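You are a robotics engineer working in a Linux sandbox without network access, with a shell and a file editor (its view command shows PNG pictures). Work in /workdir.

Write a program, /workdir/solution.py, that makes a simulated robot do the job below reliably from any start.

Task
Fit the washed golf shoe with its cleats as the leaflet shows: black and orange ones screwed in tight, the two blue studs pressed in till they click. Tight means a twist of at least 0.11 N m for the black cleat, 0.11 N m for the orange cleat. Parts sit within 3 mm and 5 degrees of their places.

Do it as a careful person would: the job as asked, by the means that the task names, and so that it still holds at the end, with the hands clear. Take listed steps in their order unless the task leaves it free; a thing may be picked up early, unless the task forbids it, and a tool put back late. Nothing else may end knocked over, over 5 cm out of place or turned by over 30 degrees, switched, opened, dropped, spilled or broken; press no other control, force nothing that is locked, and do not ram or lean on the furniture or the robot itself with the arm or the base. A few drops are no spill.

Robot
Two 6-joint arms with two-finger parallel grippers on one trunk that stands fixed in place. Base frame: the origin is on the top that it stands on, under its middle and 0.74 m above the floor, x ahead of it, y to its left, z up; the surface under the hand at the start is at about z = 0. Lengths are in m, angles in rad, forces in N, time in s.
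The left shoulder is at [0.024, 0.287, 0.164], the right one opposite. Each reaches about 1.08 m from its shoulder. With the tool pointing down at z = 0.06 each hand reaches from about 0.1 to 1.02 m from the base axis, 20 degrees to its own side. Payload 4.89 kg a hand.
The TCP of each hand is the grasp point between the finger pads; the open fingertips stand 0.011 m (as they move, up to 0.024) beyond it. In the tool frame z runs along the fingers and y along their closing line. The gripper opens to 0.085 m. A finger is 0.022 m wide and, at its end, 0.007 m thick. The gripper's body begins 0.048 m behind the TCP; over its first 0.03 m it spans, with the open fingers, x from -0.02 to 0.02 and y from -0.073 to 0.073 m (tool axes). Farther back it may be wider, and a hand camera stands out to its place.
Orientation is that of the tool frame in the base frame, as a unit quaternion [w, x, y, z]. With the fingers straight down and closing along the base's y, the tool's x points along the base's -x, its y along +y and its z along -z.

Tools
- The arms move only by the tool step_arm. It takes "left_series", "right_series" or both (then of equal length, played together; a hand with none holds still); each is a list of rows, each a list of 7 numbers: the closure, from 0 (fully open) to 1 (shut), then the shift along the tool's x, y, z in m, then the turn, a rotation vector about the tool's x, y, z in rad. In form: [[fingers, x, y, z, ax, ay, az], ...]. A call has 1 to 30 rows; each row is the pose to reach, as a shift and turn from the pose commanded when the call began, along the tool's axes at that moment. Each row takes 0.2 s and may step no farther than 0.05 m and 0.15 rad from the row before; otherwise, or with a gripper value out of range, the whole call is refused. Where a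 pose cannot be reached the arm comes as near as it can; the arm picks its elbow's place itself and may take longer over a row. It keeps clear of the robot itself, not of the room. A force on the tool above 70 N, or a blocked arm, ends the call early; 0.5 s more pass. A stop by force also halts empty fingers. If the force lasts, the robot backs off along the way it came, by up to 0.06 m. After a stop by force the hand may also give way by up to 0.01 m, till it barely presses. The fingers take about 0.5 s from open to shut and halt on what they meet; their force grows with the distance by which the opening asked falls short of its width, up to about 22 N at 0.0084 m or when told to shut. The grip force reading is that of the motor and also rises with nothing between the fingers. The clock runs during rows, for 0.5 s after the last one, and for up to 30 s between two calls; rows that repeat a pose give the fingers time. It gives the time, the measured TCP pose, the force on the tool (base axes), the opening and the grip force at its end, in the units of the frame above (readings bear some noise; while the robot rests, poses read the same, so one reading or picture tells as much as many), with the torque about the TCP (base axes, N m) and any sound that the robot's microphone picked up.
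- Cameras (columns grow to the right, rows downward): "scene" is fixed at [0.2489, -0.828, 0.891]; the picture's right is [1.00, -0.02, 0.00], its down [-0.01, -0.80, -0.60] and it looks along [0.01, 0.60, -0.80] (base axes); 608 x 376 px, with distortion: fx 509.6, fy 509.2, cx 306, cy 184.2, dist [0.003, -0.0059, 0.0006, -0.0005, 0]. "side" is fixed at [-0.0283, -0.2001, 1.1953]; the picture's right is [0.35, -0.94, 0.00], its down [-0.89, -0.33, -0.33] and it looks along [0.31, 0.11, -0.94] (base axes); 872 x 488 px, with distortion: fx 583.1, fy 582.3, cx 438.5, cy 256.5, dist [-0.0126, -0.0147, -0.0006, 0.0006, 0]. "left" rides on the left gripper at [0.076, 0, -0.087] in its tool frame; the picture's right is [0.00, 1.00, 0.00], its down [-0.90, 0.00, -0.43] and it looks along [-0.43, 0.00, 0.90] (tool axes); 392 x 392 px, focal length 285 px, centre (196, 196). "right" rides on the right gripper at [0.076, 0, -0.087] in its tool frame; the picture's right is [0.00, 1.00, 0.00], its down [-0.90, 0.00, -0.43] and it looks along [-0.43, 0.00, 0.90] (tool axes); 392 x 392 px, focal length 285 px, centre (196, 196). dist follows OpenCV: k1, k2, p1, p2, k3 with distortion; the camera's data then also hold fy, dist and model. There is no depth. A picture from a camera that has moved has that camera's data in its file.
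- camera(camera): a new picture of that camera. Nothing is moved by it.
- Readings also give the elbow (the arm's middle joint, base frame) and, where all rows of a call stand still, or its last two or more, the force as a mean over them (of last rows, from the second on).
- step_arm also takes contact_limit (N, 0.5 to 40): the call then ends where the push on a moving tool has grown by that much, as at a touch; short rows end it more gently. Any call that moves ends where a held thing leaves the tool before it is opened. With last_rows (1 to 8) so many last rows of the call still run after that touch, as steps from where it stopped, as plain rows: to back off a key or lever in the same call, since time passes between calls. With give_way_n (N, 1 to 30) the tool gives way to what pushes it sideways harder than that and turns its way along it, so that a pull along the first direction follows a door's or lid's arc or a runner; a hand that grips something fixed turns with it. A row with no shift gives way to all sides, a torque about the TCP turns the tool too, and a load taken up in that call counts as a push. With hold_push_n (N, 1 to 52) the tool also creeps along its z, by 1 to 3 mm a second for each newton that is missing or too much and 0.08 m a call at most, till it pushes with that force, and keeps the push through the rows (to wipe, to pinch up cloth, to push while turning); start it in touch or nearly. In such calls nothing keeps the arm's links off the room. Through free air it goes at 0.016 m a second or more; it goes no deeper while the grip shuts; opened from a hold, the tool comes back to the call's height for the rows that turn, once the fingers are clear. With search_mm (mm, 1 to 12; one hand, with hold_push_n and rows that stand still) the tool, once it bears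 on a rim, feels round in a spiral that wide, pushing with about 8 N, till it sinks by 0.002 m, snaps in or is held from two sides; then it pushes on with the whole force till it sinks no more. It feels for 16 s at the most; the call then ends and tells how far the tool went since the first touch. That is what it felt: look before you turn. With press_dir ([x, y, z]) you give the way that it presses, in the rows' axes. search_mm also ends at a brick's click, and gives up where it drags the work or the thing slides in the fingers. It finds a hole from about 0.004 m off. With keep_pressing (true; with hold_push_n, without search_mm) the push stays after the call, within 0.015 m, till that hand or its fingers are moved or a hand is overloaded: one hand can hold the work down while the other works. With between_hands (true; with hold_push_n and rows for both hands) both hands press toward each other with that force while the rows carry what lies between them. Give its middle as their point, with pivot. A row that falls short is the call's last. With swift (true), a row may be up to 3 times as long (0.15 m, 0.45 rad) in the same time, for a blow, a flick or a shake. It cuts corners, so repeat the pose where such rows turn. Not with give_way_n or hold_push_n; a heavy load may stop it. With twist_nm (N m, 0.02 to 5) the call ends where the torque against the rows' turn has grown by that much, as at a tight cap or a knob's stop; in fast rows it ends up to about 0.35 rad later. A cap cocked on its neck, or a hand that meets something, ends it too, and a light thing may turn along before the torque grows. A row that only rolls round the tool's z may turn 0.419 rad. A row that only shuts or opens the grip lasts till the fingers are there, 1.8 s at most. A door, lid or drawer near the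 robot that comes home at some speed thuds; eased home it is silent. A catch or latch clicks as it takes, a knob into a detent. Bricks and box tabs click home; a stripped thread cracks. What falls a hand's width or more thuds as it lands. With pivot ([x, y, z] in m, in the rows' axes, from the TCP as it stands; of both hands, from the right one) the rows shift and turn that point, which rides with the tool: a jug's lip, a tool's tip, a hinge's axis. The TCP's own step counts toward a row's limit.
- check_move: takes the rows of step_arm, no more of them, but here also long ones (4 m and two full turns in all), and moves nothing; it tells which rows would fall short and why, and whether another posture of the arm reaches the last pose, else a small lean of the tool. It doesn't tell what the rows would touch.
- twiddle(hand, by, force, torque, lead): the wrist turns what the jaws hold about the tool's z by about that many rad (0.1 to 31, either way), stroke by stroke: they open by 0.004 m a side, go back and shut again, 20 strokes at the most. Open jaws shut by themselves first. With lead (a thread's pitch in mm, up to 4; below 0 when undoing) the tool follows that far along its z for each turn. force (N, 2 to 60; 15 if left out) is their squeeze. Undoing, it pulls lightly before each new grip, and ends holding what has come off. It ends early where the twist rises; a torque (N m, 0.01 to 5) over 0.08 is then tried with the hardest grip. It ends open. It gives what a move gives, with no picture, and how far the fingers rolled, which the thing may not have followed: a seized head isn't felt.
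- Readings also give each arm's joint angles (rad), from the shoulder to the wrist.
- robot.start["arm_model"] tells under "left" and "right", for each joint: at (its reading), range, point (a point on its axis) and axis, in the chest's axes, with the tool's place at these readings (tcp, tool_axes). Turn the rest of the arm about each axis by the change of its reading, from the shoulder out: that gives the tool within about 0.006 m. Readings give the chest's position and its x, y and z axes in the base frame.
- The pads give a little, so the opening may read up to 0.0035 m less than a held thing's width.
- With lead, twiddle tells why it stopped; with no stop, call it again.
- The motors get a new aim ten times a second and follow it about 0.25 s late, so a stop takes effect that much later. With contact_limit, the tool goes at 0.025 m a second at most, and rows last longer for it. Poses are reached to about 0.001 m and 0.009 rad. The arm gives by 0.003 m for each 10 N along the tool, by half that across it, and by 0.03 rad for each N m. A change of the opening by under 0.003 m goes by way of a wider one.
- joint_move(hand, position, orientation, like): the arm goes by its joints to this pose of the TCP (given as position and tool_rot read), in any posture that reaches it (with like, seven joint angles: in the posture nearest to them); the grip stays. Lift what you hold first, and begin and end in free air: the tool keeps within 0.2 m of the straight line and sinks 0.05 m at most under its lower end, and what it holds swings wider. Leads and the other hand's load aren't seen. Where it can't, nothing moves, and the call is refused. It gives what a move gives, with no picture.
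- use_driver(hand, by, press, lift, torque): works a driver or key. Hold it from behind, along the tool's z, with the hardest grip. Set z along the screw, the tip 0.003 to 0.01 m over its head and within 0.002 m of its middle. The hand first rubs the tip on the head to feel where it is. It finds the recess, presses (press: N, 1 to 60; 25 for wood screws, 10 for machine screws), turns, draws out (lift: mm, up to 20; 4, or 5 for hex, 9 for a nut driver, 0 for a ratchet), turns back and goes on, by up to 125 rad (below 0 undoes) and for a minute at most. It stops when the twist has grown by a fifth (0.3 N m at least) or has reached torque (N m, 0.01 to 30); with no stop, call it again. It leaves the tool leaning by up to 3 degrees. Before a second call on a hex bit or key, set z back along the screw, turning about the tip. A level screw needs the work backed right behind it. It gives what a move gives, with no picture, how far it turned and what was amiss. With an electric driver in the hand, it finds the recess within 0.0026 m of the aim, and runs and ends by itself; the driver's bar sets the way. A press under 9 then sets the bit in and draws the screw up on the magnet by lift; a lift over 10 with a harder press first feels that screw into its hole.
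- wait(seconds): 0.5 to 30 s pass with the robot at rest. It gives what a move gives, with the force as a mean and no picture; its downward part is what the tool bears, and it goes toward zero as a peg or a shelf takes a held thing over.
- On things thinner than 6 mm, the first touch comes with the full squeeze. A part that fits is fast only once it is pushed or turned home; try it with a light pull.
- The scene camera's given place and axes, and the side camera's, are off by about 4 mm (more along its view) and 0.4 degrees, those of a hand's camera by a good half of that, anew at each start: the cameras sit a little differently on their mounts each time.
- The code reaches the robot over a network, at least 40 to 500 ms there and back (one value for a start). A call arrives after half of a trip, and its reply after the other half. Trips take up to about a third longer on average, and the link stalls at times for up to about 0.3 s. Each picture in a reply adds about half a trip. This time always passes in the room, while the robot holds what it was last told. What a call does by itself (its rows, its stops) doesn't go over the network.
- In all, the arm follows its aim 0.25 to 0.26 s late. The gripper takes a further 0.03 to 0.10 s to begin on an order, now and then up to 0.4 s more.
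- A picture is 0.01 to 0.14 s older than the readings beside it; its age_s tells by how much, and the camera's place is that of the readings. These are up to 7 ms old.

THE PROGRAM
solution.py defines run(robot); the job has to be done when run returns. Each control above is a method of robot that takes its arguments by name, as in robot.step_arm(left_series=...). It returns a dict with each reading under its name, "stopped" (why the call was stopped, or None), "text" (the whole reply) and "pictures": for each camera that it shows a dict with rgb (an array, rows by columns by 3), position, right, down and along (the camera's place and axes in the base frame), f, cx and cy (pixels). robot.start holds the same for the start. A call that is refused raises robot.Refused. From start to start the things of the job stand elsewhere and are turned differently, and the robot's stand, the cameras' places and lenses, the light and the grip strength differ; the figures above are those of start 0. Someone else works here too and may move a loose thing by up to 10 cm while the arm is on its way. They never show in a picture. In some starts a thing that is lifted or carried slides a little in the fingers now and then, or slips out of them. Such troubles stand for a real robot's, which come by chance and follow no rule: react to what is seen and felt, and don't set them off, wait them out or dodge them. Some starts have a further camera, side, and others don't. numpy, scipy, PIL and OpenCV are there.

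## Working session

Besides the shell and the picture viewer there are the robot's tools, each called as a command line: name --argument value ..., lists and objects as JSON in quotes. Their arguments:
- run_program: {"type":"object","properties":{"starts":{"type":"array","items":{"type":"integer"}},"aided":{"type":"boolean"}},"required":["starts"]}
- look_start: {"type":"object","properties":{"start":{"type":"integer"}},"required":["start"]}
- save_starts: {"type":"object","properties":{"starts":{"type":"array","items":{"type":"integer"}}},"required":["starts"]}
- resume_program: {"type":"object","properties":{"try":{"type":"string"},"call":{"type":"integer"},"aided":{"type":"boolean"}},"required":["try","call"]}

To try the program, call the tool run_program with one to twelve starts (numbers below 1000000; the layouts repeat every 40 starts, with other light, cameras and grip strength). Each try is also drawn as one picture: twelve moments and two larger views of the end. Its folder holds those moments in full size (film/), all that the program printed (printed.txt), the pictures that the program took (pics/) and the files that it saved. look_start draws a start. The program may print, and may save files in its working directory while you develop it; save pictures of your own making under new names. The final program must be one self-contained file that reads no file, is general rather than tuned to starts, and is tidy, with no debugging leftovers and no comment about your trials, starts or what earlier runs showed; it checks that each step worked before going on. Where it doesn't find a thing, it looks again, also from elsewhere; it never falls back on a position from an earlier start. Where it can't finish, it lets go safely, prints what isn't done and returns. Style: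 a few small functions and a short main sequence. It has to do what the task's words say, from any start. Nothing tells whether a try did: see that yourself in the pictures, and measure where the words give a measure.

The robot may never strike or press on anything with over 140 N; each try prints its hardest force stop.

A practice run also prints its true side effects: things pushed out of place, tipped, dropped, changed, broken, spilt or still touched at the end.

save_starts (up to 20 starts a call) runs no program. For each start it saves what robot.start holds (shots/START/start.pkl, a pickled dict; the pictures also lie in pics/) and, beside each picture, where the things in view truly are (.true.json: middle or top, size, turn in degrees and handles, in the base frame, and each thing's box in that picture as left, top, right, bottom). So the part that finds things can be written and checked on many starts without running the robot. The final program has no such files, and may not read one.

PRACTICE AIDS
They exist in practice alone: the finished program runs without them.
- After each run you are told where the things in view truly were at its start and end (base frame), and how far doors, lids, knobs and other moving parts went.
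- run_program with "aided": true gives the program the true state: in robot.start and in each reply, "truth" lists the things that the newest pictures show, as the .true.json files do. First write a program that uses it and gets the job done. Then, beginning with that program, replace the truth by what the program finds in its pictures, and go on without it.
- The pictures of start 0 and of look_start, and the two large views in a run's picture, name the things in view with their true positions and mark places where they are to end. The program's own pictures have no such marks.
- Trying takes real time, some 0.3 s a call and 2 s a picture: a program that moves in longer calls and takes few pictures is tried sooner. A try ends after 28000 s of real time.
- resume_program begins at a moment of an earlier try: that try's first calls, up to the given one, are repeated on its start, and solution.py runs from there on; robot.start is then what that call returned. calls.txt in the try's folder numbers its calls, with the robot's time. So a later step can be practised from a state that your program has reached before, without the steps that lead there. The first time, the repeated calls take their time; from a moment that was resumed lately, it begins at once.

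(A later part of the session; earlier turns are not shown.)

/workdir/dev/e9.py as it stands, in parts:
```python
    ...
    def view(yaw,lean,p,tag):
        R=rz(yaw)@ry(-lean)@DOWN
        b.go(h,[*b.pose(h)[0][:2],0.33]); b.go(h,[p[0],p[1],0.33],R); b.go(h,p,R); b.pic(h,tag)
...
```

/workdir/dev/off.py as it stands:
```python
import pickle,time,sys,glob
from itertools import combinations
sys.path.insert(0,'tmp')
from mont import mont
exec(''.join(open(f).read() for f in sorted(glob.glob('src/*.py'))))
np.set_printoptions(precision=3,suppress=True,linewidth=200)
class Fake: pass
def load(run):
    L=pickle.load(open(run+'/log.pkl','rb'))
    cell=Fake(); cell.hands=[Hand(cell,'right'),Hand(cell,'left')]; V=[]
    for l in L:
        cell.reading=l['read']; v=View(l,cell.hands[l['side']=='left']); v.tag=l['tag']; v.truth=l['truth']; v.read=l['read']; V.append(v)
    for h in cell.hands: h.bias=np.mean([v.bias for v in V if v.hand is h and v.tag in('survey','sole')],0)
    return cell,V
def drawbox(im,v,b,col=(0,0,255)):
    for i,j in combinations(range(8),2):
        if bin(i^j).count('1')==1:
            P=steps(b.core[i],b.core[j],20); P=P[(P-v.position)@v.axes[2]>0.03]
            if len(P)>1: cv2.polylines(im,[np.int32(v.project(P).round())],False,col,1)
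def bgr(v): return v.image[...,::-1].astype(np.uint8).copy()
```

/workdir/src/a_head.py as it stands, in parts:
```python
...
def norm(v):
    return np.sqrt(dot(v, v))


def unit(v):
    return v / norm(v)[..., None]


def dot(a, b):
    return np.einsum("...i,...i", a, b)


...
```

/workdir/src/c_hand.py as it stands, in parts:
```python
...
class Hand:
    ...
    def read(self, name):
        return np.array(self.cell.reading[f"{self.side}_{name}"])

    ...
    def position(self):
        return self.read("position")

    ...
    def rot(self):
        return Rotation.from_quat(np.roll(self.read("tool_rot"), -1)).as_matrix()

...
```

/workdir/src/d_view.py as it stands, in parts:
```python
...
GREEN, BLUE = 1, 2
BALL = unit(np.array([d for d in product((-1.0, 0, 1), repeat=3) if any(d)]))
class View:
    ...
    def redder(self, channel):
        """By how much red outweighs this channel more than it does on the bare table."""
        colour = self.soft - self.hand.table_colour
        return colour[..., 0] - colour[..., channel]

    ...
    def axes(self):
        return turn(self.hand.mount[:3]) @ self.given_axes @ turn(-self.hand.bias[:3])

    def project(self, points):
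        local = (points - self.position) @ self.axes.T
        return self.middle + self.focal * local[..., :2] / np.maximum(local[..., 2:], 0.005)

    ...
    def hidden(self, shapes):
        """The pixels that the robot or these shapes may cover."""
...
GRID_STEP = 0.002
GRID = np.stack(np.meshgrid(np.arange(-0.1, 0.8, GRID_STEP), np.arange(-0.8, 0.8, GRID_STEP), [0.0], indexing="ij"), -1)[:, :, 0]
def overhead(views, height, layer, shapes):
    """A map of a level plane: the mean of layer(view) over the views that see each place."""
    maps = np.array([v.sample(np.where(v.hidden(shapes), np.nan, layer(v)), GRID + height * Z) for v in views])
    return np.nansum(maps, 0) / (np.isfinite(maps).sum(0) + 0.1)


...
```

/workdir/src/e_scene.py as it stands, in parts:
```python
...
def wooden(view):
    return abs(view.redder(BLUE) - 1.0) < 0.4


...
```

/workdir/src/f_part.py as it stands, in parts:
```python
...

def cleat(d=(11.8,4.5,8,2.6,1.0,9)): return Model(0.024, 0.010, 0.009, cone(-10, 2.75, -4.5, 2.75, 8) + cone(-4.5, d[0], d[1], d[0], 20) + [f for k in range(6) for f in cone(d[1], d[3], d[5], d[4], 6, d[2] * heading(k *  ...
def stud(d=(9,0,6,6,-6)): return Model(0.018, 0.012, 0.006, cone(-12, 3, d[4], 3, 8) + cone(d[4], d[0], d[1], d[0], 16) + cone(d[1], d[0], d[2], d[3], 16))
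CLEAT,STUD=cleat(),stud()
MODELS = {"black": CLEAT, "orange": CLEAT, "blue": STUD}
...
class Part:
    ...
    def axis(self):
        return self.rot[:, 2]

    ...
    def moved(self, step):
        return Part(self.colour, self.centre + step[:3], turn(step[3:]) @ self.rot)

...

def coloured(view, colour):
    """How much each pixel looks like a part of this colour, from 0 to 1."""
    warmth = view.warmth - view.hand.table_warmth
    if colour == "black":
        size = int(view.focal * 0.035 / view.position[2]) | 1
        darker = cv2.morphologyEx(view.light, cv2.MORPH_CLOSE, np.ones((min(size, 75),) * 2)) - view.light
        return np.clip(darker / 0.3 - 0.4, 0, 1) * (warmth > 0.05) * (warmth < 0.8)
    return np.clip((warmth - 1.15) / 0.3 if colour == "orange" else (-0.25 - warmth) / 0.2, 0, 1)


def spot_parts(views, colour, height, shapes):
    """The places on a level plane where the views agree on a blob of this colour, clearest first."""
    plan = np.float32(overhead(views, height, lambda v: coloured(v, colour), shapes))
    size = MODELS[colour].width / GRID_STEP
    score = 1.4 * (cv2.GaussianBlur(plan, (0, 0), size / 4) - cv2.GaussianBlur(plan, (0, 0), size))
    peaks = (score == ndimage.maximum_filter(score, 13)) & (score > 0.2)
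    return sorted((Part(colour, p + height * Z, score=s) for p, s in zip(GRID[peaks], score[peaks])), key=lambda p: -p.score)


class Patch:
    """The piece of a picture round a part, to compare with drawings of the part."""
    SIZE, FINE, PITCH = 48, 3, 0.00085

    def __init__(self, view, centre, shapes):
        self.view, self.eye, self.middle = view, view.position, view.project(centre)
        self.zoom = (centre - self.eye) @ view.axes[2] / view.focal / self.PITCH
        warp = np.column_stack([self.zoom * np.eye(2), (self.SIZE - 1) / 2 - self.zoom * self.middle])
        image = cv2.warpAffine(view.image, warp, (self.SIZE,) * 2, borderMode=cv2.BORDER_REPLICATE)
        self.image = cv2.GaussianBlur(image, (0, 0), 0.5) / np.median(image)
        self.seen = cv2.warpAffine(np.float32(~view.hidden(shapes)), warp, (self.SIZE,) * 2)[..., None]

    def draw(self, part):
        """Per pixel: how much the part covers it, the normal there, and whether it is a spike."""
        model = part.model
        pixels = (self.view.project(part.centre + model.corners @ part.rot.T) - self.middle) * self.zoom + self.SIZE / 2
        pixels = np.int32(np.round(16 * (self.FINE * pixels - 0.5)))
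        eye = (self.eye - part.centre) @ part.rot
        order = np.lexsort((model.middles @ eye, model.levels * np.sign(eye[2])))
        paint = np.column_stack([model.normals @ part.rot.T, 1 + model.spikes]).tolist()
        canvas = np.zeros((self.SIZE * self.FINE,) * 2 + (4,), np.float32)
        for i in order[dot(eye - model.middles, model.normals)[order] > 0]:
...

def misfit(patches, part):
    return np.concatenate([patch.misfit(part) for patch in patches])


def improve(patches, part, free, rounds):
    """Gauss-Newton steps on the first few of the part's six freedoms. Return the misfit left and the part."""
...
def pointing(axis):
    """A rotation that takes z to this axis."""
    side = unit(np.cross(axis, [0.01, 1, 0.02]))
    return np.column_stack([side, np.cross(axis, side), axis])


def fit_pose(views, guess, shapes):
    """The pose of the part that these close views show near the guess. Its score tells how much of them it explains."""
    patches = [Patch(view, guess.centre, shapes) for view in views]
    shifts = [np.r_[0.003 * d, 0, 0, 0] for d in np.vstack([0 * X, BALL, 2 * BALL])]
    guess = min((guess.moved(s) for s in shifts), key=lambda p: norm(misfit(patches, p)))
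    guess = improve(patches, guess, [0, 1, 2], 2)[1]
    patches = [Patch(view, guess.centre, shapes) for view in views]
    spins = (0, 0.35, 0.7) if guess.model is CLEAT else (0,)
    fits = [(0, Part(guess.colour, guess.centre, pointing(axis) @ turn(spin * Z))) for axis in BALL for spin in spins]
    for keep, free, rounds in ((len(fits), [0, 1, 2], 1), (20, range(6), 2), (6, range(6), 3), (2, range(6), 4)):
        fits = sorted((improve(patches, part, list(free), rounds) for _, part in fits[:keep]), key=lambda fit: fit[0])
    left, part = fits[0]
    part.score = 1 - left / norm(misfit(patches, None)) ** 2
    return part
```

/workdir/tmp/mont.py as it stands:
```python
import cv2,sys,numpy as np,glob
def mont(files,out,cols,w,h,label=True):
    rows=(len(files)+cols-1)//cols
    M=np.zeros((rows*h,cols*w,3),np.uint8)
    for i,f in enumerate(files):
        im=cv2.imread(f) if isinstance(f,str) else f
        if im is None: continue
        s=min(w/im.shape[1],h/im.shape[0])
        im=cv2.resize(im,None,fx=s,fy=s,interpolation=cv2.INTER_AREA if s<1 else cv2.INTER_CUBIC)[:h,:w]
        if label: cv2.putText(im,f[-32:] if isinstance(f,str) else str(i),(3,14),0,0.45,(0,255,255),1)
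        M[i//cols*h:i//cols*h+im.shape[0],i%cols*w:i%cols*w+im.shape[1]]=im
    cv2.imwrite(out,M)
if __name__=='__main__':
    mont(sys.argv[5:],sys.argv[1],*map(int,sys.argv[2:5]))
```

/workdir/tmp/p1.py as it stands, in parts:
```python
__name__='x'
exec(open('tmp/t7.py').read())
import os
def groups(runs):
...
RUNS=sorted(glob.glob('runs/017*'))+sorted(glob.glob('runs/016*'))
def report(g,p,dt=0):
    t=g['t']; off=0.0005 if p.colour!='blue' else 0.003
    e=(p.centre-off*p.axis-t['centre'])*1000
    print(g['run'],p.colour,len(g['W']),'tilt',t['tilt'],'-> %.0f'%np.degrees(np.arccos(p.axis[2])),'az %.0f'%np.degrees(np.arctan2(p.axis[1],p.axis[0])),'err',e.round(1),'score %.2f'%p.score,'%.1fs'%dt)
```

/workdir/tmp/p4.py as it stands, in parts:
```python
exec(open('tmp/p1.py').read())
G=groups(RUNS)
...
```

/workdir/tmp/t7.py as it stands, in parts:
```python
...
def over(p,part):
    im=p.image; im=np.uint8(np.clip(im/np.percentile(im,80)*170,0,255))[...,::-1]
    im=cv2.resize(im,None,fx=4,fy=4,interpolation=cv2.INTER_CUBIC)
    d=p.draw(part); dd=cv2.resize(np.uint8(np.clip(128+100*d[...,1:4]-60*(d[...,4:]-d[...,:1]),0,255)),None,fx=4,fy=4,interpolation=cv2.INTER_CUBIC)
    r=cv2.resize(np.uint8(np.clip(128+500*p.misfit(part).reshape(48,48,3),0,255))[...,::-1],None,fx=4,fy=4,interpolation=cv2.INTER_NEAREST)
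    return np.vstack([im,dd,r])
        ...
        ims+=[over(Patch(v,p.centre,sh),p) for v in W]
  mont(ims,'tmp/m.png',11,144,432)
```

```bash
cd /workdir && python - <<'E'
s=open('src/f_part.py').read()
a=s.index('def coloured'); b=s.index('def misfit(patches')
s=s[:a]+'''def coloured(view, colour):
    """How much each pixel's hue is that of a part of this colour, from 0 to 1."""
    if colour == "orange":
        return np.clip((view.redder(GREEN) - 0.43) / 0.2, 0, 1)
    if colour == "blue":
        return np.clip((-0.15 - view.redder(BLUE)) / 0.25, 0, 1)
    return ndimage.grey_opening(np.clip((0.27 - abs(view.redder(BLUE) - 0.36)) / 0.15, 0, 1), 3)


def spot_parts(views, colour, height, shapes):
    """The places on a level plane where the views agree on a blob of this colour, clearest first."""
    def blobs(view):
        size = min(int(view.focal * 0.035 / view.position[2]) | 1, 75)
        darker = cv2.morphologyEx(view.light, cv2.MORPH_CLOSE, np.ones((size, size))) - view.light
        return coloured(view, colour) * (np.clip(darker / 0.3 - 0.4, 0, 1) if colour == "black" else 1)

    plan = np.float32(overhead(views, height, blobs, shapes))
    size = MODELS[colour].width / GRID_STEP
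    score = 1.4 * (cv2.GaussianBlur(plan, (0, 0), size / 4) - cv2.GaussianBlur(plan, (0, 0), size))
    peaks = (score == ndimage.maximum_filter(score, 13)) & (score > 0.2)
    return sorted((Part(colour, p + height * Z, score=s) for p, s in zip(GRID[peaks], score[peaks])), key=lambda p: -p.score)


def detail(layers):
    return layers - cv2.GaussianBlur(layers, (0, 0), HP)

HP=2.5;WS=0.5;SAT=0.15;BL=0.7
class Patch:
    """The piece of a picture round a part, to compare with drawings of the part."""
    SIZE, FINE, PITCH = 48, 3, 0.00085

    def __init__(self, view, part, screens, greys):
        self.view, self.eye, self.middle = view, view.position, view.project(part.centre)
        self.zoom = (part.centre - self.eye) @ view.axes[2] / view.focal / self.PITCH
        warp = np.column_stack([self.zoom * np.eye(2), (self.SIZE - 1) / 2 - self.zoom * self.middle])

        def cut(layer):
            return cv2.warpAffine(np.float32(layer), warp, (self.SIZE,) * 2, borderMode=cv2.BORDER_REPLICATE)

        self.image=cut(view.image)/np.median(cut(view.image))#DEV
        self.seen, self.mask = cut(~view.hidden(screens)), cut(coloured(view, part.colour))
        plain = cut(~view.hidden(greys))
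        wood = cut(ndimage.maximum_filter(wooden(view) & (view.redder(GREEN) < 0.45), 3)) * (part.colour!='orange') + (part.colour=='orange')*cut(ndimage.grey_opening(wooden(view) & (view.redder(GREEN) < 0.45), 3))
        self.must_show = self.seen * plain * (1 - wood)
        self.must_cover = self.seen * (plain if part.colour == "black" else 1)
        shading = detail(cv2.GaussianBlur(cut(np.log(view.image.mean(2) + 6)), (0, 0), 0.5))
        self.shading = (np.tanh(shading / SAT) * self.seen).ravel()

    def draw(self, part):
        """Per pixel: how much the part covers it, the normal there, and whether it is a spike."""
        model = part.model
        pixels = (self.view.project(part.centre + model.corners @ part.rot.T) - self.middle) * self.zoom + self.SIZE / 2
        pixels = np.int32(np.round(16 * (self.FINE * pixels - 0.5)))
        eye = (self.eye - part.centre) @ part.rot
        order = np.lexsort((model.middles @ eye, model.levels * np.sign(eye[2])))
        paint = np.column_stack([model.normals @ part.rot.T, 1 + model.spikes]).tolist()
        canvas = np.zeros((self.SIZE * self.FINE,) * 2 + (4,), np.float32)
        for i in order[dot(eye - model.middles, model.normals)[order] > 0]:
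            cv2.fillConvexPoly(canvas, pixels[model.ends[i]:model.ends[i + 1]], paint[i], shift=4)
        layers = [cv2.resize(c, (self.SIZE,) * 2, interpolation=cv2.INTER_AREA) for c in (np.minimum(canvas[..., 3], 1), canvas)]
        return cv2.GaussianBlur(np.dstack(layers), (0, 0), BL)

    def misfit(self, part):
        """How the part's outline and its shading, in the light that suits best, differ from the patch."""
        layers = self.draw(part) if part else np.zeros((self.SIZE, self.SIZE, 5), np.float32)
        outline = layers[..., 0] - self.mask
        outline *= np.where(outline > 0, self.must_show, self.must_cover)
        basis = np.float64(detail(layers) * self.seen[..., None]).reshape(-1, 5)
        shading = self.shading - basis @ np.linalg.solve(basis.T @ basis + 0.1 * np.eye(5), basis.T @ self.shading)
        return np.r_[outline.ravel(), WS * shading]


'''+s[b:]
s=s.replace("def fit_pose(views, guess, shapes):","def fit_pose(views, guess, screens, greys):").replace("Patch(view, guess.centre, shapes)","Patch(view, guess, screens, greys)")
s=s.replace("def cleat(d=(11.8,4.5,8,2.6,1.0,9))","def cleat(d=(11.8,4.4,8,2.5,1.4,9.1))").replace("def stud(d=(9,0,6,6,-6))","def stud(d=(9,0,6,6.4,-6))")
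open('src/f_part.py','w').write(s)
s=open('tmp/t7.py').read()
s=s.replace("p.misfit(part).reshape(48,48,3)","np.dstack([*p.misfit(part).reshape(2,48,48)[[0,1,1]]])/3")
open('tmp/t7.py','w').write(s)
E
cat > tmp/p2.py <<'E'
exec(open('tmp/p1.py').read())
for a in sys.argv[1:]: exec(a)
G=groups(RUNS); ims=[]
for g in G:
    t0=time.time(); p=fit_pose(g['W'],g['guess'],g['sh'],g['st']); report(g,p,time.time()-t0)
    if g['t']['tilt'] or g is G[11]: ims+=[over(Patch(v,p,g['sh'],g['st']),p) for v in g['W']]
mont(ims,'tmp/m.png',11,144,432)
E
python tmp/p2.py
```

```text
017_start12 orange 3 tilt 43 -> 44 az -90 err [-0.4  0.3  0. ] score 0.83 2.2s
017_start12 blue 3 tilt 0 -> 1 az -140 err [-0.3  0.1 -0.3] score 0.96 2.1s
017_start12 orange 3 tilt 0 -> 2 az -73 err [-0.2 -0.3 -0.8] score 0.92 2.0s
017_start14 black 3 tilt 36 -> 42 az -3 err [-0.6 -0.2  0.3] score 0.77 2.3s
017_start14 black 3 tilt 0 -> 0 az 0 err [-0.3  0.1 -0.4] score 0.89 1.7s
017_start14 black 3 tilt 0 -> 11 az -20 err [-0.1 -0.2 -1.1] score 0.79 2.0s
017_start23 blue 3 tilt 45 -> 49 az -75 err [-0.   0.1  0. ] score 0.78 1.4s
017_start23 black 3 tilt 0 -> 2 az -34 err [-0.1  0.5 -0.7] score 0.81 2.1s
017_start23 blue 3 tilt 0 -> 3 az -126 err [-0.   0.3 -0.4] score 0.92 1.2s
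017_start35 orange 3 tilt 0 -> 1 az -97 err [-0.5  0.6 -0.5] score 0.93 2.2s
017_start35 blue 3 tilt 0 -> 3 az -107 err [-0.3  0.  -0.3] score 0.92 1.6s
017_start35 black 3 tilt 0 -> 1 az 129 err [ 0.4 -0.2 -0.4] score 0.59 2.2s
017_start42 blue 3 tilt 180 -> 179 az 44 err [-0.6 -0.1 -0.3] score 0.78 1.7s
017_start42 blue 3 tilt 0 -> 0 az 0 err [ 0.3  0.  -0.6] score 0.94 1.6s
017_start42 black 3 tilt 0 -> 8 az -12 err [-0.1  0.1 -0.6] score 0.82 2.8s
017_start79 black 3 tilt 42 -> 43 az 107 err [-0.2 -0.7 -0.2] score 0.75 2.4s
017_start79 black 3 tilt 0 -> 7 az 1 err [ 0.4  0.  -0.4] score 0.76 2.4s
017_start79 blue 3 tilt 0 -> 1 az -87 err [-0.4  0.  -0.4] score 0.94 1.7s
016_start2 black 2 tilt 0 -> 2 az -26 err [ 0.2  0.4 -0.2] score 0.86 1.6s
016_start2 black 2 tilt 0 -> 8 az 6 err [-0.1  0.2 -0.4] score 0.86 1.5s
016_start2 blue 3 tilt 180 -> 175 az 83 err [-0.2 -0.1 -0.3] score 0.86 1.5s
016_start2 black 3 tilt 0 -> 1 az -155 err [ 0.3  0.2 -0.3] score 0.77 2.0s
016_start39 blue 3 tilt 0 -> 0 az -18 err [-0.  -0.2 -0.5] score 0.94 1.3s
016_start39 orange 3 tilt 0 -> 1 az 177 err [-0.2  0.3 -0.3] score 0.94 2.3s
016_start39 black 2 tilt 0 -> 3 az -33 err [-0.3 -0.3 -0.2] score 0.88 1.4s
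```

View /workdir/tmp/m.png

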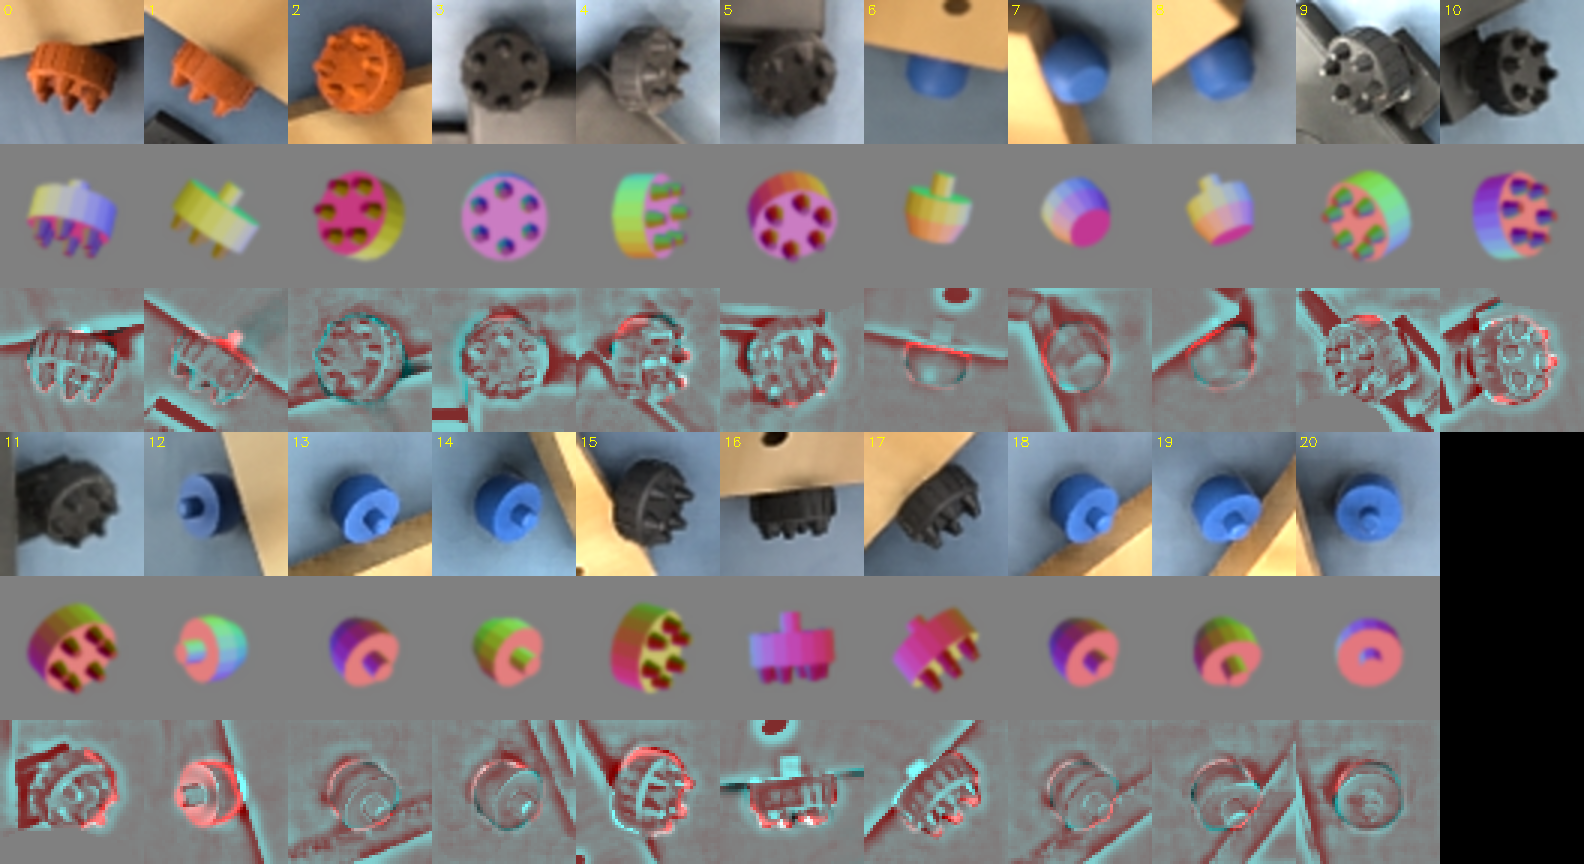

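```bash
cd /workdir && cat > tmp/p5.py <<'E'
exec(open('tmp/p1.py').read())
G=groups(RUNS)
for g in G: g['p']=fit_pose(g['W'],g['guess'],g['sh'],g['st'])
def ev(name):
    E=[]
    for g in G:
        p=g['p']
        for W in [g['W']]+([g['W'][:2]] if len(g['W'])>2 else []):
            P=[Patch(v,p,g['sh'],g['st']) for v in W]
            q=improve(P,p.moved(np.array([.0005,-.0005,0,.05,.05,0])),list(range(6)),7)[1]; t=g['t']
            e=(q.centre-(0.0005 if p.colour!='blue' else 0.003)*q.axis-t['centre'])*1000
            E.append([abs(np.degrees(np.arccos(min(1,q.axis[2])))-t['tilt']),norm(e[:2]),e[2],p.colour=='blue'])
    E=np.array(E); c=E[E[:,3]==0]; s=E[E[:,3]==1]
    print(name,'cleat',c[:,:3].mean(0),c[:,:2].max(0),'stud',s[:,:3].mean(0),s[:,:2].max(0),flush=True)
ev('base')
for k,vals in dict(WS=(.25,1,2),HP=(1.5,4),SAT=(.07,.3),BL=(.5,1.0)).items():
    o=globals()[k]
    for x in vals: globals()[k]=x; ev(f'{k}={x}')
    globals()[k]=o
for key,mk,d0 in(('c',cleat,(11.8,4.4,8,2.5,1.4,9.1)),('s',stud,(9,0,6,6.4,-6))):
    H=[[[Patch(v,g['p'],g['sh'],g['st']) for v in g['W']],g['p']] for g in G if (g['p'].colour=='blue')==(key=='s')]
    d=np.array(d0,float)
    def cost(d):
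        m=mk(d)
        for c in(['black','orange'] if key=='c' else ['blue']): MODELS[c]=m
        return sum(norm(misfit(P,p))**2 for P,p in H)
    for it,stp in enumerate((.4,.3,.2,.2,.1)):
        for i in range(len(d)):
            d=min((d+k*stp*np.eye(len(d))[i] for k in(0,-1,1,-2,2)),key=cost)
        c=cost(d)
        for g in H: g[1]=improve(g[0],g[1],list(range(6)),2)[1]
    print(key,d,c)
ev('dims')
E
python tmp/p5.py
```

```text
base cleat [ 5.576  0.488 -0.3  ] [18.824  0.828] stud [ 4.359  0.361 -0.274] [12.067  0.946]
WS=0.25 cleat [ 9.692  0.593 -0.233] [34.378  1.345] stud [ 4.062  0.395 -0.309] [7.959 0.971]
WS=1 cleat [ 3.464  0.433 -0.32 ] [14.18   0.888] stud [ 4.596  0.375 -0.269] [17.525  0.68 ]
WS=2 cleat [ 3.334  0.4   -0.307] [10.13   1.006] stud [ 5.225  0.529 -0.273] [19.163  1.264]
HP=1.5 cleat [ 7.493  0.559 -0.207] [33.539  1.2  ] stud [ 4.39   0.397 -0.28 ] [9.604 1.37 ]
HP=4 cleat [ 5.019  0.46  -0.401] [18.416  0.783] stud [ 4.138  0.342 -0.321] [9.308 0.681]
SAT=0.07 cleat [ 5.263  0.466 -0.301] [17.905  0.821] stud [ 4.023  0.325 -0.298] [8.568 0.653]
SAT=0.3 cleat [ 7.382  0.555 -0.259] [35.442  1.2  ] stud [ 4.426  0.415 -0.296] [12.779  1.169]
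BL=0.5 cleat [ 6.978  0.61  -0.17 ] [20.358  1.282] stud [ 5.713  0.368 -0.219] [12.008  1.082]
BL=1.0 cleat [ 4.514  0.453 -0.413] [16.622  0.855] stud [ 4.079  0.388 -0.307] [18.749  0.794]
c [11.5  4.   8.   2.6  0.7  8.4] 4069.9836574235887
s [ 9.   0.4  5.6  6.4 -6.1] 1104.7231180333642
dims cleat [3.729 0.446 0.185] [13.31   0.798] stud [ 3.68   0.355 -0.16 ] [9.802 0.75 ]<string>:24: RuntimeWarning: invalid value encountered in divide
```

```bash
cd /workdir && sed -i 's/^HP=2.5;WS=0.5;SAT=0.15;BL=0.7/HP=3.5;WS=1.0;SAT=0.1;BL=0.85/; s/d=(11.8,4.4,8,2.5,1.4,9.1)/d=(11.6,4.2,8,2.6,0.9,8.7)/; s/d=(9,0,6,6.4,-6)/d=(9,0.3,5.8,6.4,-6)/' src/f_part.py && sed -i 's/dict(WS=.*).items/dict(WS=(.6,1.6),HP=(2.5,5),SAT=(.05,.2),BL=(.7,1.1)).items/; s/(11.8,4.4,8,2.5,1.4,9.1)/(11.6,4.2,8,2.6,0.9,8.7)/' tmp/p5.py && python tmp/p5.py 2>&1 && python tmp/p2.py
```

```text
base cleat [ 2.068  0.361 -0.24 ] [7.062 0.82 ] stud [21.449  0.431 -0.508] [151.873   0.751]
WS=0.6 cleat [ 2.432  0.399 -0.215] [8.436 0.803] stud [20.841  0.345 -0.49 ] [150.54    0.559]
WS=1.6 cleat [ 1.865  0.364 -0.268] [6.09  0.877] stud [21.442  0.547 -0.601] [152.28    1.019]
HP=2.5 cleat [ 1.907  0.36  -0.161] [6.665 0.8  ] stud [22.07   0.394 -0.433] [152.613   0.621]
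HP=5 cleat [ 2.024  0.355 -0.388] [6.591 0.727] stud [20.701  0.458 -0.636] [149.553   0.956]
SAT=0.05 cleat [ 2.134  0.336 -0.236] [6.933 0.719] stud [21.261  0.491 -0.497] [151.626   0.8  ]
SAT=0.2 cleat [ 1.926  0.394 -0.232] [7.164 0.857] stud [21.346  0.367 -0.516] [152.079   0.555]
BL=0.7 cleat [ 2.171  0.393 -0.2  ] [7.085 1.053] stud [21.194  0.435 -0.461] [151.408   0.683]
BL=1.1 cleat [ 2.165  0.382 -0.285] [6.943 0.75 ] stud [21.243  0.454 -0.617] [151.167   0.76 ]
c [11.9  3.8  7.9  2.7  1.3  8.5] 22245.900422323324
s [ 9.  -0.6  5.9  6.5 -6.3] 8582.546474144694
dims cleat [1.804 0.371 0.008] [6.664 0.73 ] stud [21.221  0.448 -0.427] [149.473   1.083]
017_start12 orange 3 tilt 43 -> 42 az -83 err [-0.1 -0.1  0.3] score 0.48 2.1s
017_start12 blue 3 tilt 0 -> 1 az -44 err [-0.4  0.2 -0.1] score 0.75 1.7s
017_start12 orange 3 tilt 0 -> 3 az -47 err [-0.2 -0.2 -0.6] score 0.66 2.1s
017_start14 black 3 tilt 36 -> 39 az -3 err [-0.  -0.1 -0. ] score 0.41 2.0s
017_start14 black 3 tilt 0 -> 2 az -115 err [-0.3  0.2 -0.5] score 0.69 2.0s
017_start14 black 3 tilt 0 -> 3 az 11 err [-0.2 -0.2 -0.8] score 0.67 1.9s
017_start23 blue 3 tilt 45 -> 36 az -54 err [0.7 0.  1. ] score 0.39 1.6s
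017_start23 black 3 tilt 0 -> 0 az -41 err [-0.2  0.4 -0.8] score 0.66 2.0s
017_start23 blue 3 tilt 0 -> 6 az -144 err [ 0.1  0.4 -0.7] score 0.59 1.6s
017_start35 orange 3 tilt 0 -> 0 az -100 err [-0.5  0.6 -0.6] score 0.70 2.3s
017_start35 blue 3 tilt 0 -> 0 az 0 err [-0.3 -0.  -0.8] score 0.63 1.5s
017_start35 black 3 tilt 0 -> 1 az 40 err [-0.  -0.1 -0.2] score 0.38 2.1s
017_start42 blue 3 tilt 180 -> 30 az -174 err [ 0.4 -0.  -2.5] score 0.39 1.3s
017_start42 blue 3 tilt 0 -> 0 az 0 err [ 0.5  0.2 -0.8] score 0.67 1.6s
017_start42 black 3 tilt 0 -> 2 az -34 err [ 0.1  0.1 -0.6] score 0.65 2.4s
017_start79 black 3 tilt 42 -> 40 az 110 err [-0.5 -0.   0. ] score 0.55 2.5s
017_start79 black 3 tilt 0 -> 2 az 2 err [ 0.5 -0.1 -0.5] score 0.71 2.5s
017_start79 blue 3 tilt 0 -> 2 az -138 err [-0.4  0.1 -0.3] score 0.69 1.6s
016_start2 black 2 tilt 0 -> 1 az 78 err [0.1 0.6 0.2] score 0.64 1.6s
016_start2 black 2 tilt 0 -> 2 az -60 err [-0.2 -0.1 -0.2] score 0.68 1.6s
016_start2 blue 3 tilt 180 -> 172 az 59 err [ 0.2  0.5 -0.5] score 0.56 1.6s
016_start2 black 3 tilt 0 -> 1 az 120 err [ 0.1  0.2 -0.2] score 0.64 2.4s
016_start39 blue 3 tilt 0 -> 2 az -179 err [-0.  -0.1 -0.7] score 0.70 1.6s
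016_start39 orange 3 tilt 0 -> 1 az 171 err [-0.2  0.3 -0.2] score 0.71 2.5s
016_start39 black 2 tilt 0 -> 2 az -100 err [-0.5 -0.5  0.2] score 0.73 1.7s
```

```bash
cd /workdir && cat > tmp/p6.py <<'E'
exec(open('tmp/p1.py').read())
G=[g for g in groups(RUNS) if g['guess'].colour=='blue']
for HP,WS,SAT in ((3.5,1,.1),(3.5,.5,.1),(2.5,1,.15),(2.5,.5,.15),(1.5,1,.1),(1.5,.5,.1)):
  print(HP,WS,SAT)
  for g in G:
    t=g['t']; c=np.array(t['centre']); out=[]
    for W in (g['W'],g['W'][:2],g['W'][1:]):
        P=[Patch(v,Part('blue',c),g['sh'],g['st']) for v in W]
        F=[improve(P,Part('blue',c+.003*a,pointing(a)),list(range(6)),6) for a in BALL]
        good=min(f for f,p in F if abs(np.degrees(np.arccos(p.axis[2]))-t['tilt'])<20); bad=min(f for f,p in F if abs(np.degrees(np.arccos(p.axis[2]))-t['tilt'])>25)
        out.append(round((bad-good)/len(W)/WS,1))
    print('  ',t['tilt'],out,end='')
  print()
E
python tmp/p6.py
```

```text
3.5 1 0.1
   0 [np.float64(30.4), np.float64(20.7), np.float64(26.5)]   45 [np.float64(13.2), np.float64(6.5), np.float64(17.3)]   0 [np.float64(23.7), np.float64(10.9), np.float64(20.0)]   0 [np.float64(22.4), np.float64(3.5), np.float64(26.7)]   180 [np.float64(139.3), np.float64(136.7), np.float64(108.9)]   0 [np.float64(33.6), np.float64(31.4), np.float64(6.9)]   0 [np.float64(28.2), np.float64(15.5), np.float64(28.4)]   180 [np.float64(76.1), np.float64(76.1), np.float64(84.2)]   0 [np.float64(26.7), np.float64(8.2), np.float64(16.5)]
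3.5 0.5 0.1
   0 [np.float64(25.3), np.float64(23.8), np.float64(18.3)]   45 [np.float64(10.6), np.float64(14.1), np.float64(12.3)]   0 [np.float64(15.3), np.float64(8.2), np.float64(14.0)]   0 [np.float64(20.1), np.float64(4.3), np.float64(10.9)]   180 [np.float64(65.4), np.float64(56.1), np.float64(56.7)]   0 [np.float64(19.7), np.float64(19.9), np.float64(6.6)]   0 [np.float64(21.5), np.float64(11.9), np.float64(15.1)]   180 [np.float64(38.6), np.float64(37.1), np.float64(35.7)]   0 [np.float64(10.8), np.float64(5.6), np.float64(-3.7)]
2.5 1 0.15
   0 [np.float64(16.3), np.float64(10.5), np.float64(12.3)]   45 [np.float64(4.8), np.float64(9.4), np.float64(1.8)]   0 [np.float64(9.3), np.float64(4.5), np.float64(8.6)]   0 [np.float64(11.4), np.float64(2.1), np.float64(7.0)]   180 [np.float64(97.1), np.float64(104.9), np.float64(76.3)]   0 [np.float64(15.1), np.float64(16.3), np.float64(0.2)]   0 [np.float64(13.0), np.float64(8.6), np.float64(9.3)]   180 [np.float64(54.9), np.float64(53.0), np.float64(50.0)]   0 [np.float64(11.1), np.float64(4.7), np.float64(-3.3)]
2.5 0.5 0.15
   0 [np.float64(13.3), np.float64(13.5), np.float64(11.4)]   45 [np.float64(8.7), np.float64(13.0), np.float64(6.0)]   0 [np.float64(10.7), np.float64(7.6), np.float64(6.2)]   0 [np.float64(8.0), np.float64(0.5), np.float64(2.0)]   180 [np.float64(46.1), np.float64(44.4), np.float64(40.6)]   0 [np.float64(12.6), np.float64(11.2), np.float64(4.3)]   0 [np.float64(11.5), np.float64(7.6), np.float64(10.7)]   180 [np.float64(29.3), np.float64(25.6), np.float64(21.5)]   0 [np.float64(9.7), np.float64(6.1), np.float64(-2.7)]
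1.5 1 0.1
   0 [np.float64(10.8), np.float64(8.0), np.float64(12.1)]   45 [np.float64(2.5), np.float64(8.5), np.float64(-0.8)]   0 [np.float64(7.0), np.float64(4.5), np.float64(5.7)]   0 [np.float64(6.7), np.float64(1.9), np.float64(6.5)]   180 [np.float64(79.6), np.float64(87.1), np.float64(69.7)]   0 [np.float64(14.1), np.float64(11.6), np.float64(3.4)]   0 [np.float64(9.8), np.float64(7.1), np.float64(7.7)]   180 [np.float64(50.1), np.float64(45.7), np.float64(38.2)]   0 [np.float64(9.6), np.float64(5.4), np.float64(0.2)]
1.5 0.5 0.1
   0 [np.float64(10.2), np.float64(10.9), np.float64(9.7)]   45 [np.float64(4.9), np.float64(10.6), np.float64(3.8)]   0 [np.float64(9.6), np.float64(6.4), np.float64(4.9)]   0 [np.float64(6.2), np.float64(2.2), np.float64(4.0)]   180 [np.float64(37.7), np.float64(31.4), np.float64(36.1)]   0 [np.float64(11.1), np.float64(8.7), np.float64(6.1)]   0 [np.float64(9.1), np.float64(7.1), np.float64(8.3)]   180 [np.float64(24.4), np.float64(23.1), np.float64(17.8)]   0 [np.float64(9.2), np.float64(7.0), np.float64(-2.2)]
```

```bash
cd /workdir && python - <<'E'
s=open('src/f_part.py').read()
s=s.replace("def misfit(self, part):","def misfit(self, part, weight=1.0):").replace("WS * shading","weight * shading")
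a=s.index('def misfit(patches')
s=s[:a]+'''def misfit(patches, part, weight=1.0):
    return np.concatenate([patch.misfit(part, weight) for patch in patches])


def improve(patches, part, freedoms, rounds, weight=1.0):
    """Gauss-Newton steps on the first few of the part's six freedoms. Return the misfit left and the part."""
    probes = np.diag([0.0004] * 3 + [0.06] * 3)[:freedoms]
    rest = misfit(patches, part, weight)
    for _ in range(rounds):
        slopes = np.array([misfit(patches, part.moved(probe), weight) - rest for probe in probes])
        step = -np.linalg.solve(slopes @ slopes.T + 1e-3 * np.eye(freedoms), slopes @ rest) @ probes
        tries = [(misfit(patches, p, weight), p) for p in (part.moved(step), part.moved(2.5 * step))]
        rest, part = min(tries + [(rest, part)], key=lambda t: t[0] @ t[0])
    return rest @ rest, part


def pointing(axis):
    """A rotation that takes z to this axis."""
    side = unit(np.cross(axis, [0.01, 1, 0.02]))
    return np.column_stack([side, np.cross(axis, side), axis])


def fit_pose(views, guess, screens, greys):
    """The pose of the part that these close views show near the guess. Its score tells how much of them it explains."""
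    for reach in (0.005, 0.002):
        patches = [Patch(view, guess, screens, greys) for view in views]
        nearby = [guess.moved(np.r_[reach * d, 0, 0, 0]) for d in np.vstack([0 * X, BALL, 2 * BALL])]
        guess = min(nearby, key=lambda part: norm(misfit(patches, part, 0.3)))
    fits = [improve(patches, Part(guess.colour, guess.centre, pointing(axis)), 3, 2, 0.2) for axis in BALL]
    spins = (0, 0.35, 0.7) if guess.model is CLEAT else (0,)
    fits = [(0, part.moved(np.r_[0, 0, 0, spin * part.axis])) for _, part in fits for spin in spins]
    for keep, rounds in ((len(fits), 1), (20, 2), (8, 3), (3, 5)):
        fits = sorted((improve(patches, part, 6, rounds) for _, part in fits[:keep]), key=lambda fit: fit[0])
    left, part = fits[0]
    part.score = 1 - left / norm(misfit(patches, None)) ** 2
    return part
'''
s=s.replace("HP=3.5;WS=1.0;SAT=0.1;BL=0.85\n","\n").replace("HP)","3.5)").replace("/ SAT","/ 0.1").replace("BL)","0.85)")
s=s.replace("d=(11.6,4.2,8,2.6,0.9,8.7)","d=(11.8,4.0,8,2.6,1.1,8.6)").replace("d=(9,0.3,5.8,6.4,-6)","d=(9,0,5.8,6.5,-6)")
open('src/f_part.py','w').write(s)
E
cat > tmp/p7.py <<'E'
exec(open('tmp/p1.py').read())
G=groups(RUNS); rng=np.random.default_rng(int(sys.argv[1]))
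for g in G:
    t=g['t']; o=[]; t0=time.time()
    for W in (g['W'],g['W'][:2],g['W'][-2:]):
        p=fit_pose(W,Part(g['guess'].colour,np.array(t['centre'])+rng.normal(0,.003,3)),g['sh'],g['st'])
        e=(p.centre-(0.0005 if p.colour!='blue' else 0.003)*p.axis-t['centre'])*1000
        o.append('%3.0f %.1f s%.2f'%(np.degrees(np.arccos(min(1,p.axis[2]))),norm(e),p.score))
    # decoy: same views, empty place
    p=fit_pose(g['W'],Part(g['guess'].colour,np.array(t['centre'])+[0,0.04,0]),g['sh'],g['st'])
    print(g['run'],p.colour,t['tilt'],'|',' | '.join(o),'| decoy %.2f'%p.score,'%.1fs'%((time.time()-t0)/4),flush=True)
E
export OMP_NUM_THREADS=1; timeout 560 python tmp/p7.py 1
```

```text
017_start12 orange 43 |  42 0.5 s0.49 |  43 0.7 s0.46 |  40 1.0 s0.49 | decoy 0.10 3.0s
017_start12 blue 0 |   1 0.4 s0.75 |   2 0.6 s0.75 |   5 0.7 s0.75 | decoy 0.32 2.1s
017_start12 orange 0 |   2 0.4 s0.68 |   2 0.6 s0.66 |   3 0.7 s0.70 | decoy -0.07 3.0s
017_start14 black 36 |  40 0.2 s0.41 |  39 0.6 s0.41 |  38 0.7 s0.49 | decoy -3.63 3.1s
017_start14 black 0 |   2 0.5 s0.69 |   1 0.4 s0.70 |   2 0.8 s0.69 | decoy -0.01 3.3s
017_start14 black 0 |   4 0.9 s0.67 |   4 0.7 s0.64 |   4 1.0 s0.69 | decoy -0.23 3.1s
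017_start23 blue 45 |  37 1.1 s0.39 |  37 0.9 s0.38 |  33 0.7 s0.41 | decoy 0.09 2.1s
017_start23 black 0 |   1 0.8 s0.67 |   0 0.7 s0.67 |   1 0.8 s0.66 | decoy -0.09 3.2s
017_start23 blue 0 |   5 0.8 s0.57 |  11 0.7 s0.53 |   5 1.2 s0.72 | decoy -0.12 2.4s
017_start35 orange 0 |   1 0.8 s0.71 |   2 0.7 s0.71 |   0 1.0 s0.71 | decoy -0.66 3.8s
017_start35 blue 0 |   1 0.5 s0.63 |  11 0.8 s0.65 |   2 1.1 s0.60 | decoy -0.11 2.8s
017_start35 black 0 |   0 0.1 s0.37 |   1 0.3 s0.39 |   1 0.2 s0.45 | decoy -0.27 3.6s
017_start42 blue 180 | 178 0.6 s0.55 | 178 0.5 s0.51 | 177 0.7 s0.59 | decoy 0.18 2.4s
017_start42 blue 0 |   1 1.0 s0.68 |   0 0.8 s0.71 |   1 0.9 s0.66 | decoy -0.12 2.2s
017_start42 black 0 |   3 0.4 s0.66 |   2 0.6 s0.64 |   3 0.6 s0.67 | decoy -1.86 3.2s
017_start79 black 42 |  41 0.6 s0.53 |  41 0.7 s0.53 |  40 0.6 s0.53 | decoy -1.92 3.4s
017_start79 black 0 |   3 0.6 s0.71 |   1 0.7 s0.71 |   3 0.5 s0.71 | decoy 0.16 3.0s
017_start79 blue 0 |   2 0.5 s0.69 |   8 0.4 s0.69 |   3 1.0 s0.71 | decoy 0.19 2.3s
016_start2 black 0 |   1 0.6 s0.66 |   1 0.7 s0.64 |   0 0.6 s0.64 | decoy -1.06 2.4s
016_start2 black 0 |   2 0.2 s0.69 |   3 0.3 s0.69 |   1 0.3 s0.69 | decoy -2.95 2.9s
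016_start2 blue 180 | 175 0.8 s0.58 | 174 0.7 s0.60 | 174 0.9 s0.57 | decoy 0.14 2.8s
016_start2 black 0 |   1 0.3 s0.64 |   1 0.2 s0.64 |   1 0.3 s0.67 | decoy -2.24 3.3s
016_start39 blue 0 |   3 0.9 s0.70 |   1 0.7 s0.68 |   3 0.8 s0.69 | decoy -0.19 2.4s
016_start39 orange 0 |   2 0.3 s0.73 |   1 0.4 s0.69 |   3 0.5 s0.75 | decoy -0.63 3.9s
016_start39 black 0 |   2 0.5 s0.73 |   2 0.7 s0.73 |   2 0.5 s0.74 | decoy -4.07 3.0s
```

```bash
cd /workdir && ls runs/007_start0/pics runs/009_start9/pics runs/008_start9/pics | head -60; python - <<'E'
import sys,glob,cv2,pickle
sys.path.insert(0,'tmp')
from mont import mont
F=[f for r in ('003_start0','004_start0','005_start0','008_start9') for f in sorted(glob.glob(f'runs/{r}/pics/*.png')) if 'right' in f or 'left' in f]
print(len(F))
L=pickle.load(open('runs/017_start14/log.pkl','rb'))
S=[l['rgb'][...,::-1].copy() for l in L if l['tag']=='sole'][:2]
mont([cv2.imread(f) for f in F[-10:]]+S,'tmp/m.png',4,392,392)
E
```

```text
runs/007_start0/pics:
000_left.json
000_left.png
000_right.json
000_right.png
000_scene.json
000_scene.png
000_side.json
000_side.png
016_left.json
016_left.png
023_right.json
023_right.png
026_right.json
026_right.png
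036_right.json
036_right.png
040_right.json
040_right.png
056_left.json
056_left.png
066_right.json
066_right.png
069_right.json
069_right.png
074_right.json
074_right.png
077_right.json
077_right.png

runs/008_start9/pics:
000_left.json
000_left.png
000_right.json
000_right.png
000_scene.json
000_scene.png
000_side.json
000_side.png
005_right.json
005_right.png
007_right.json
007_right.png
020_left.json
020_left.png
058_right.json
058_right.png
062_right.json
062_right.png
064_right.json
064_right.png
076_left.json
076_left.png
083_right.json
083_right.png
085_right.json
085_right.png
093_right.json
093_right.png
097_right.json
41ls: cannot access 'runs/009_start9/pics': No such file or directory
```

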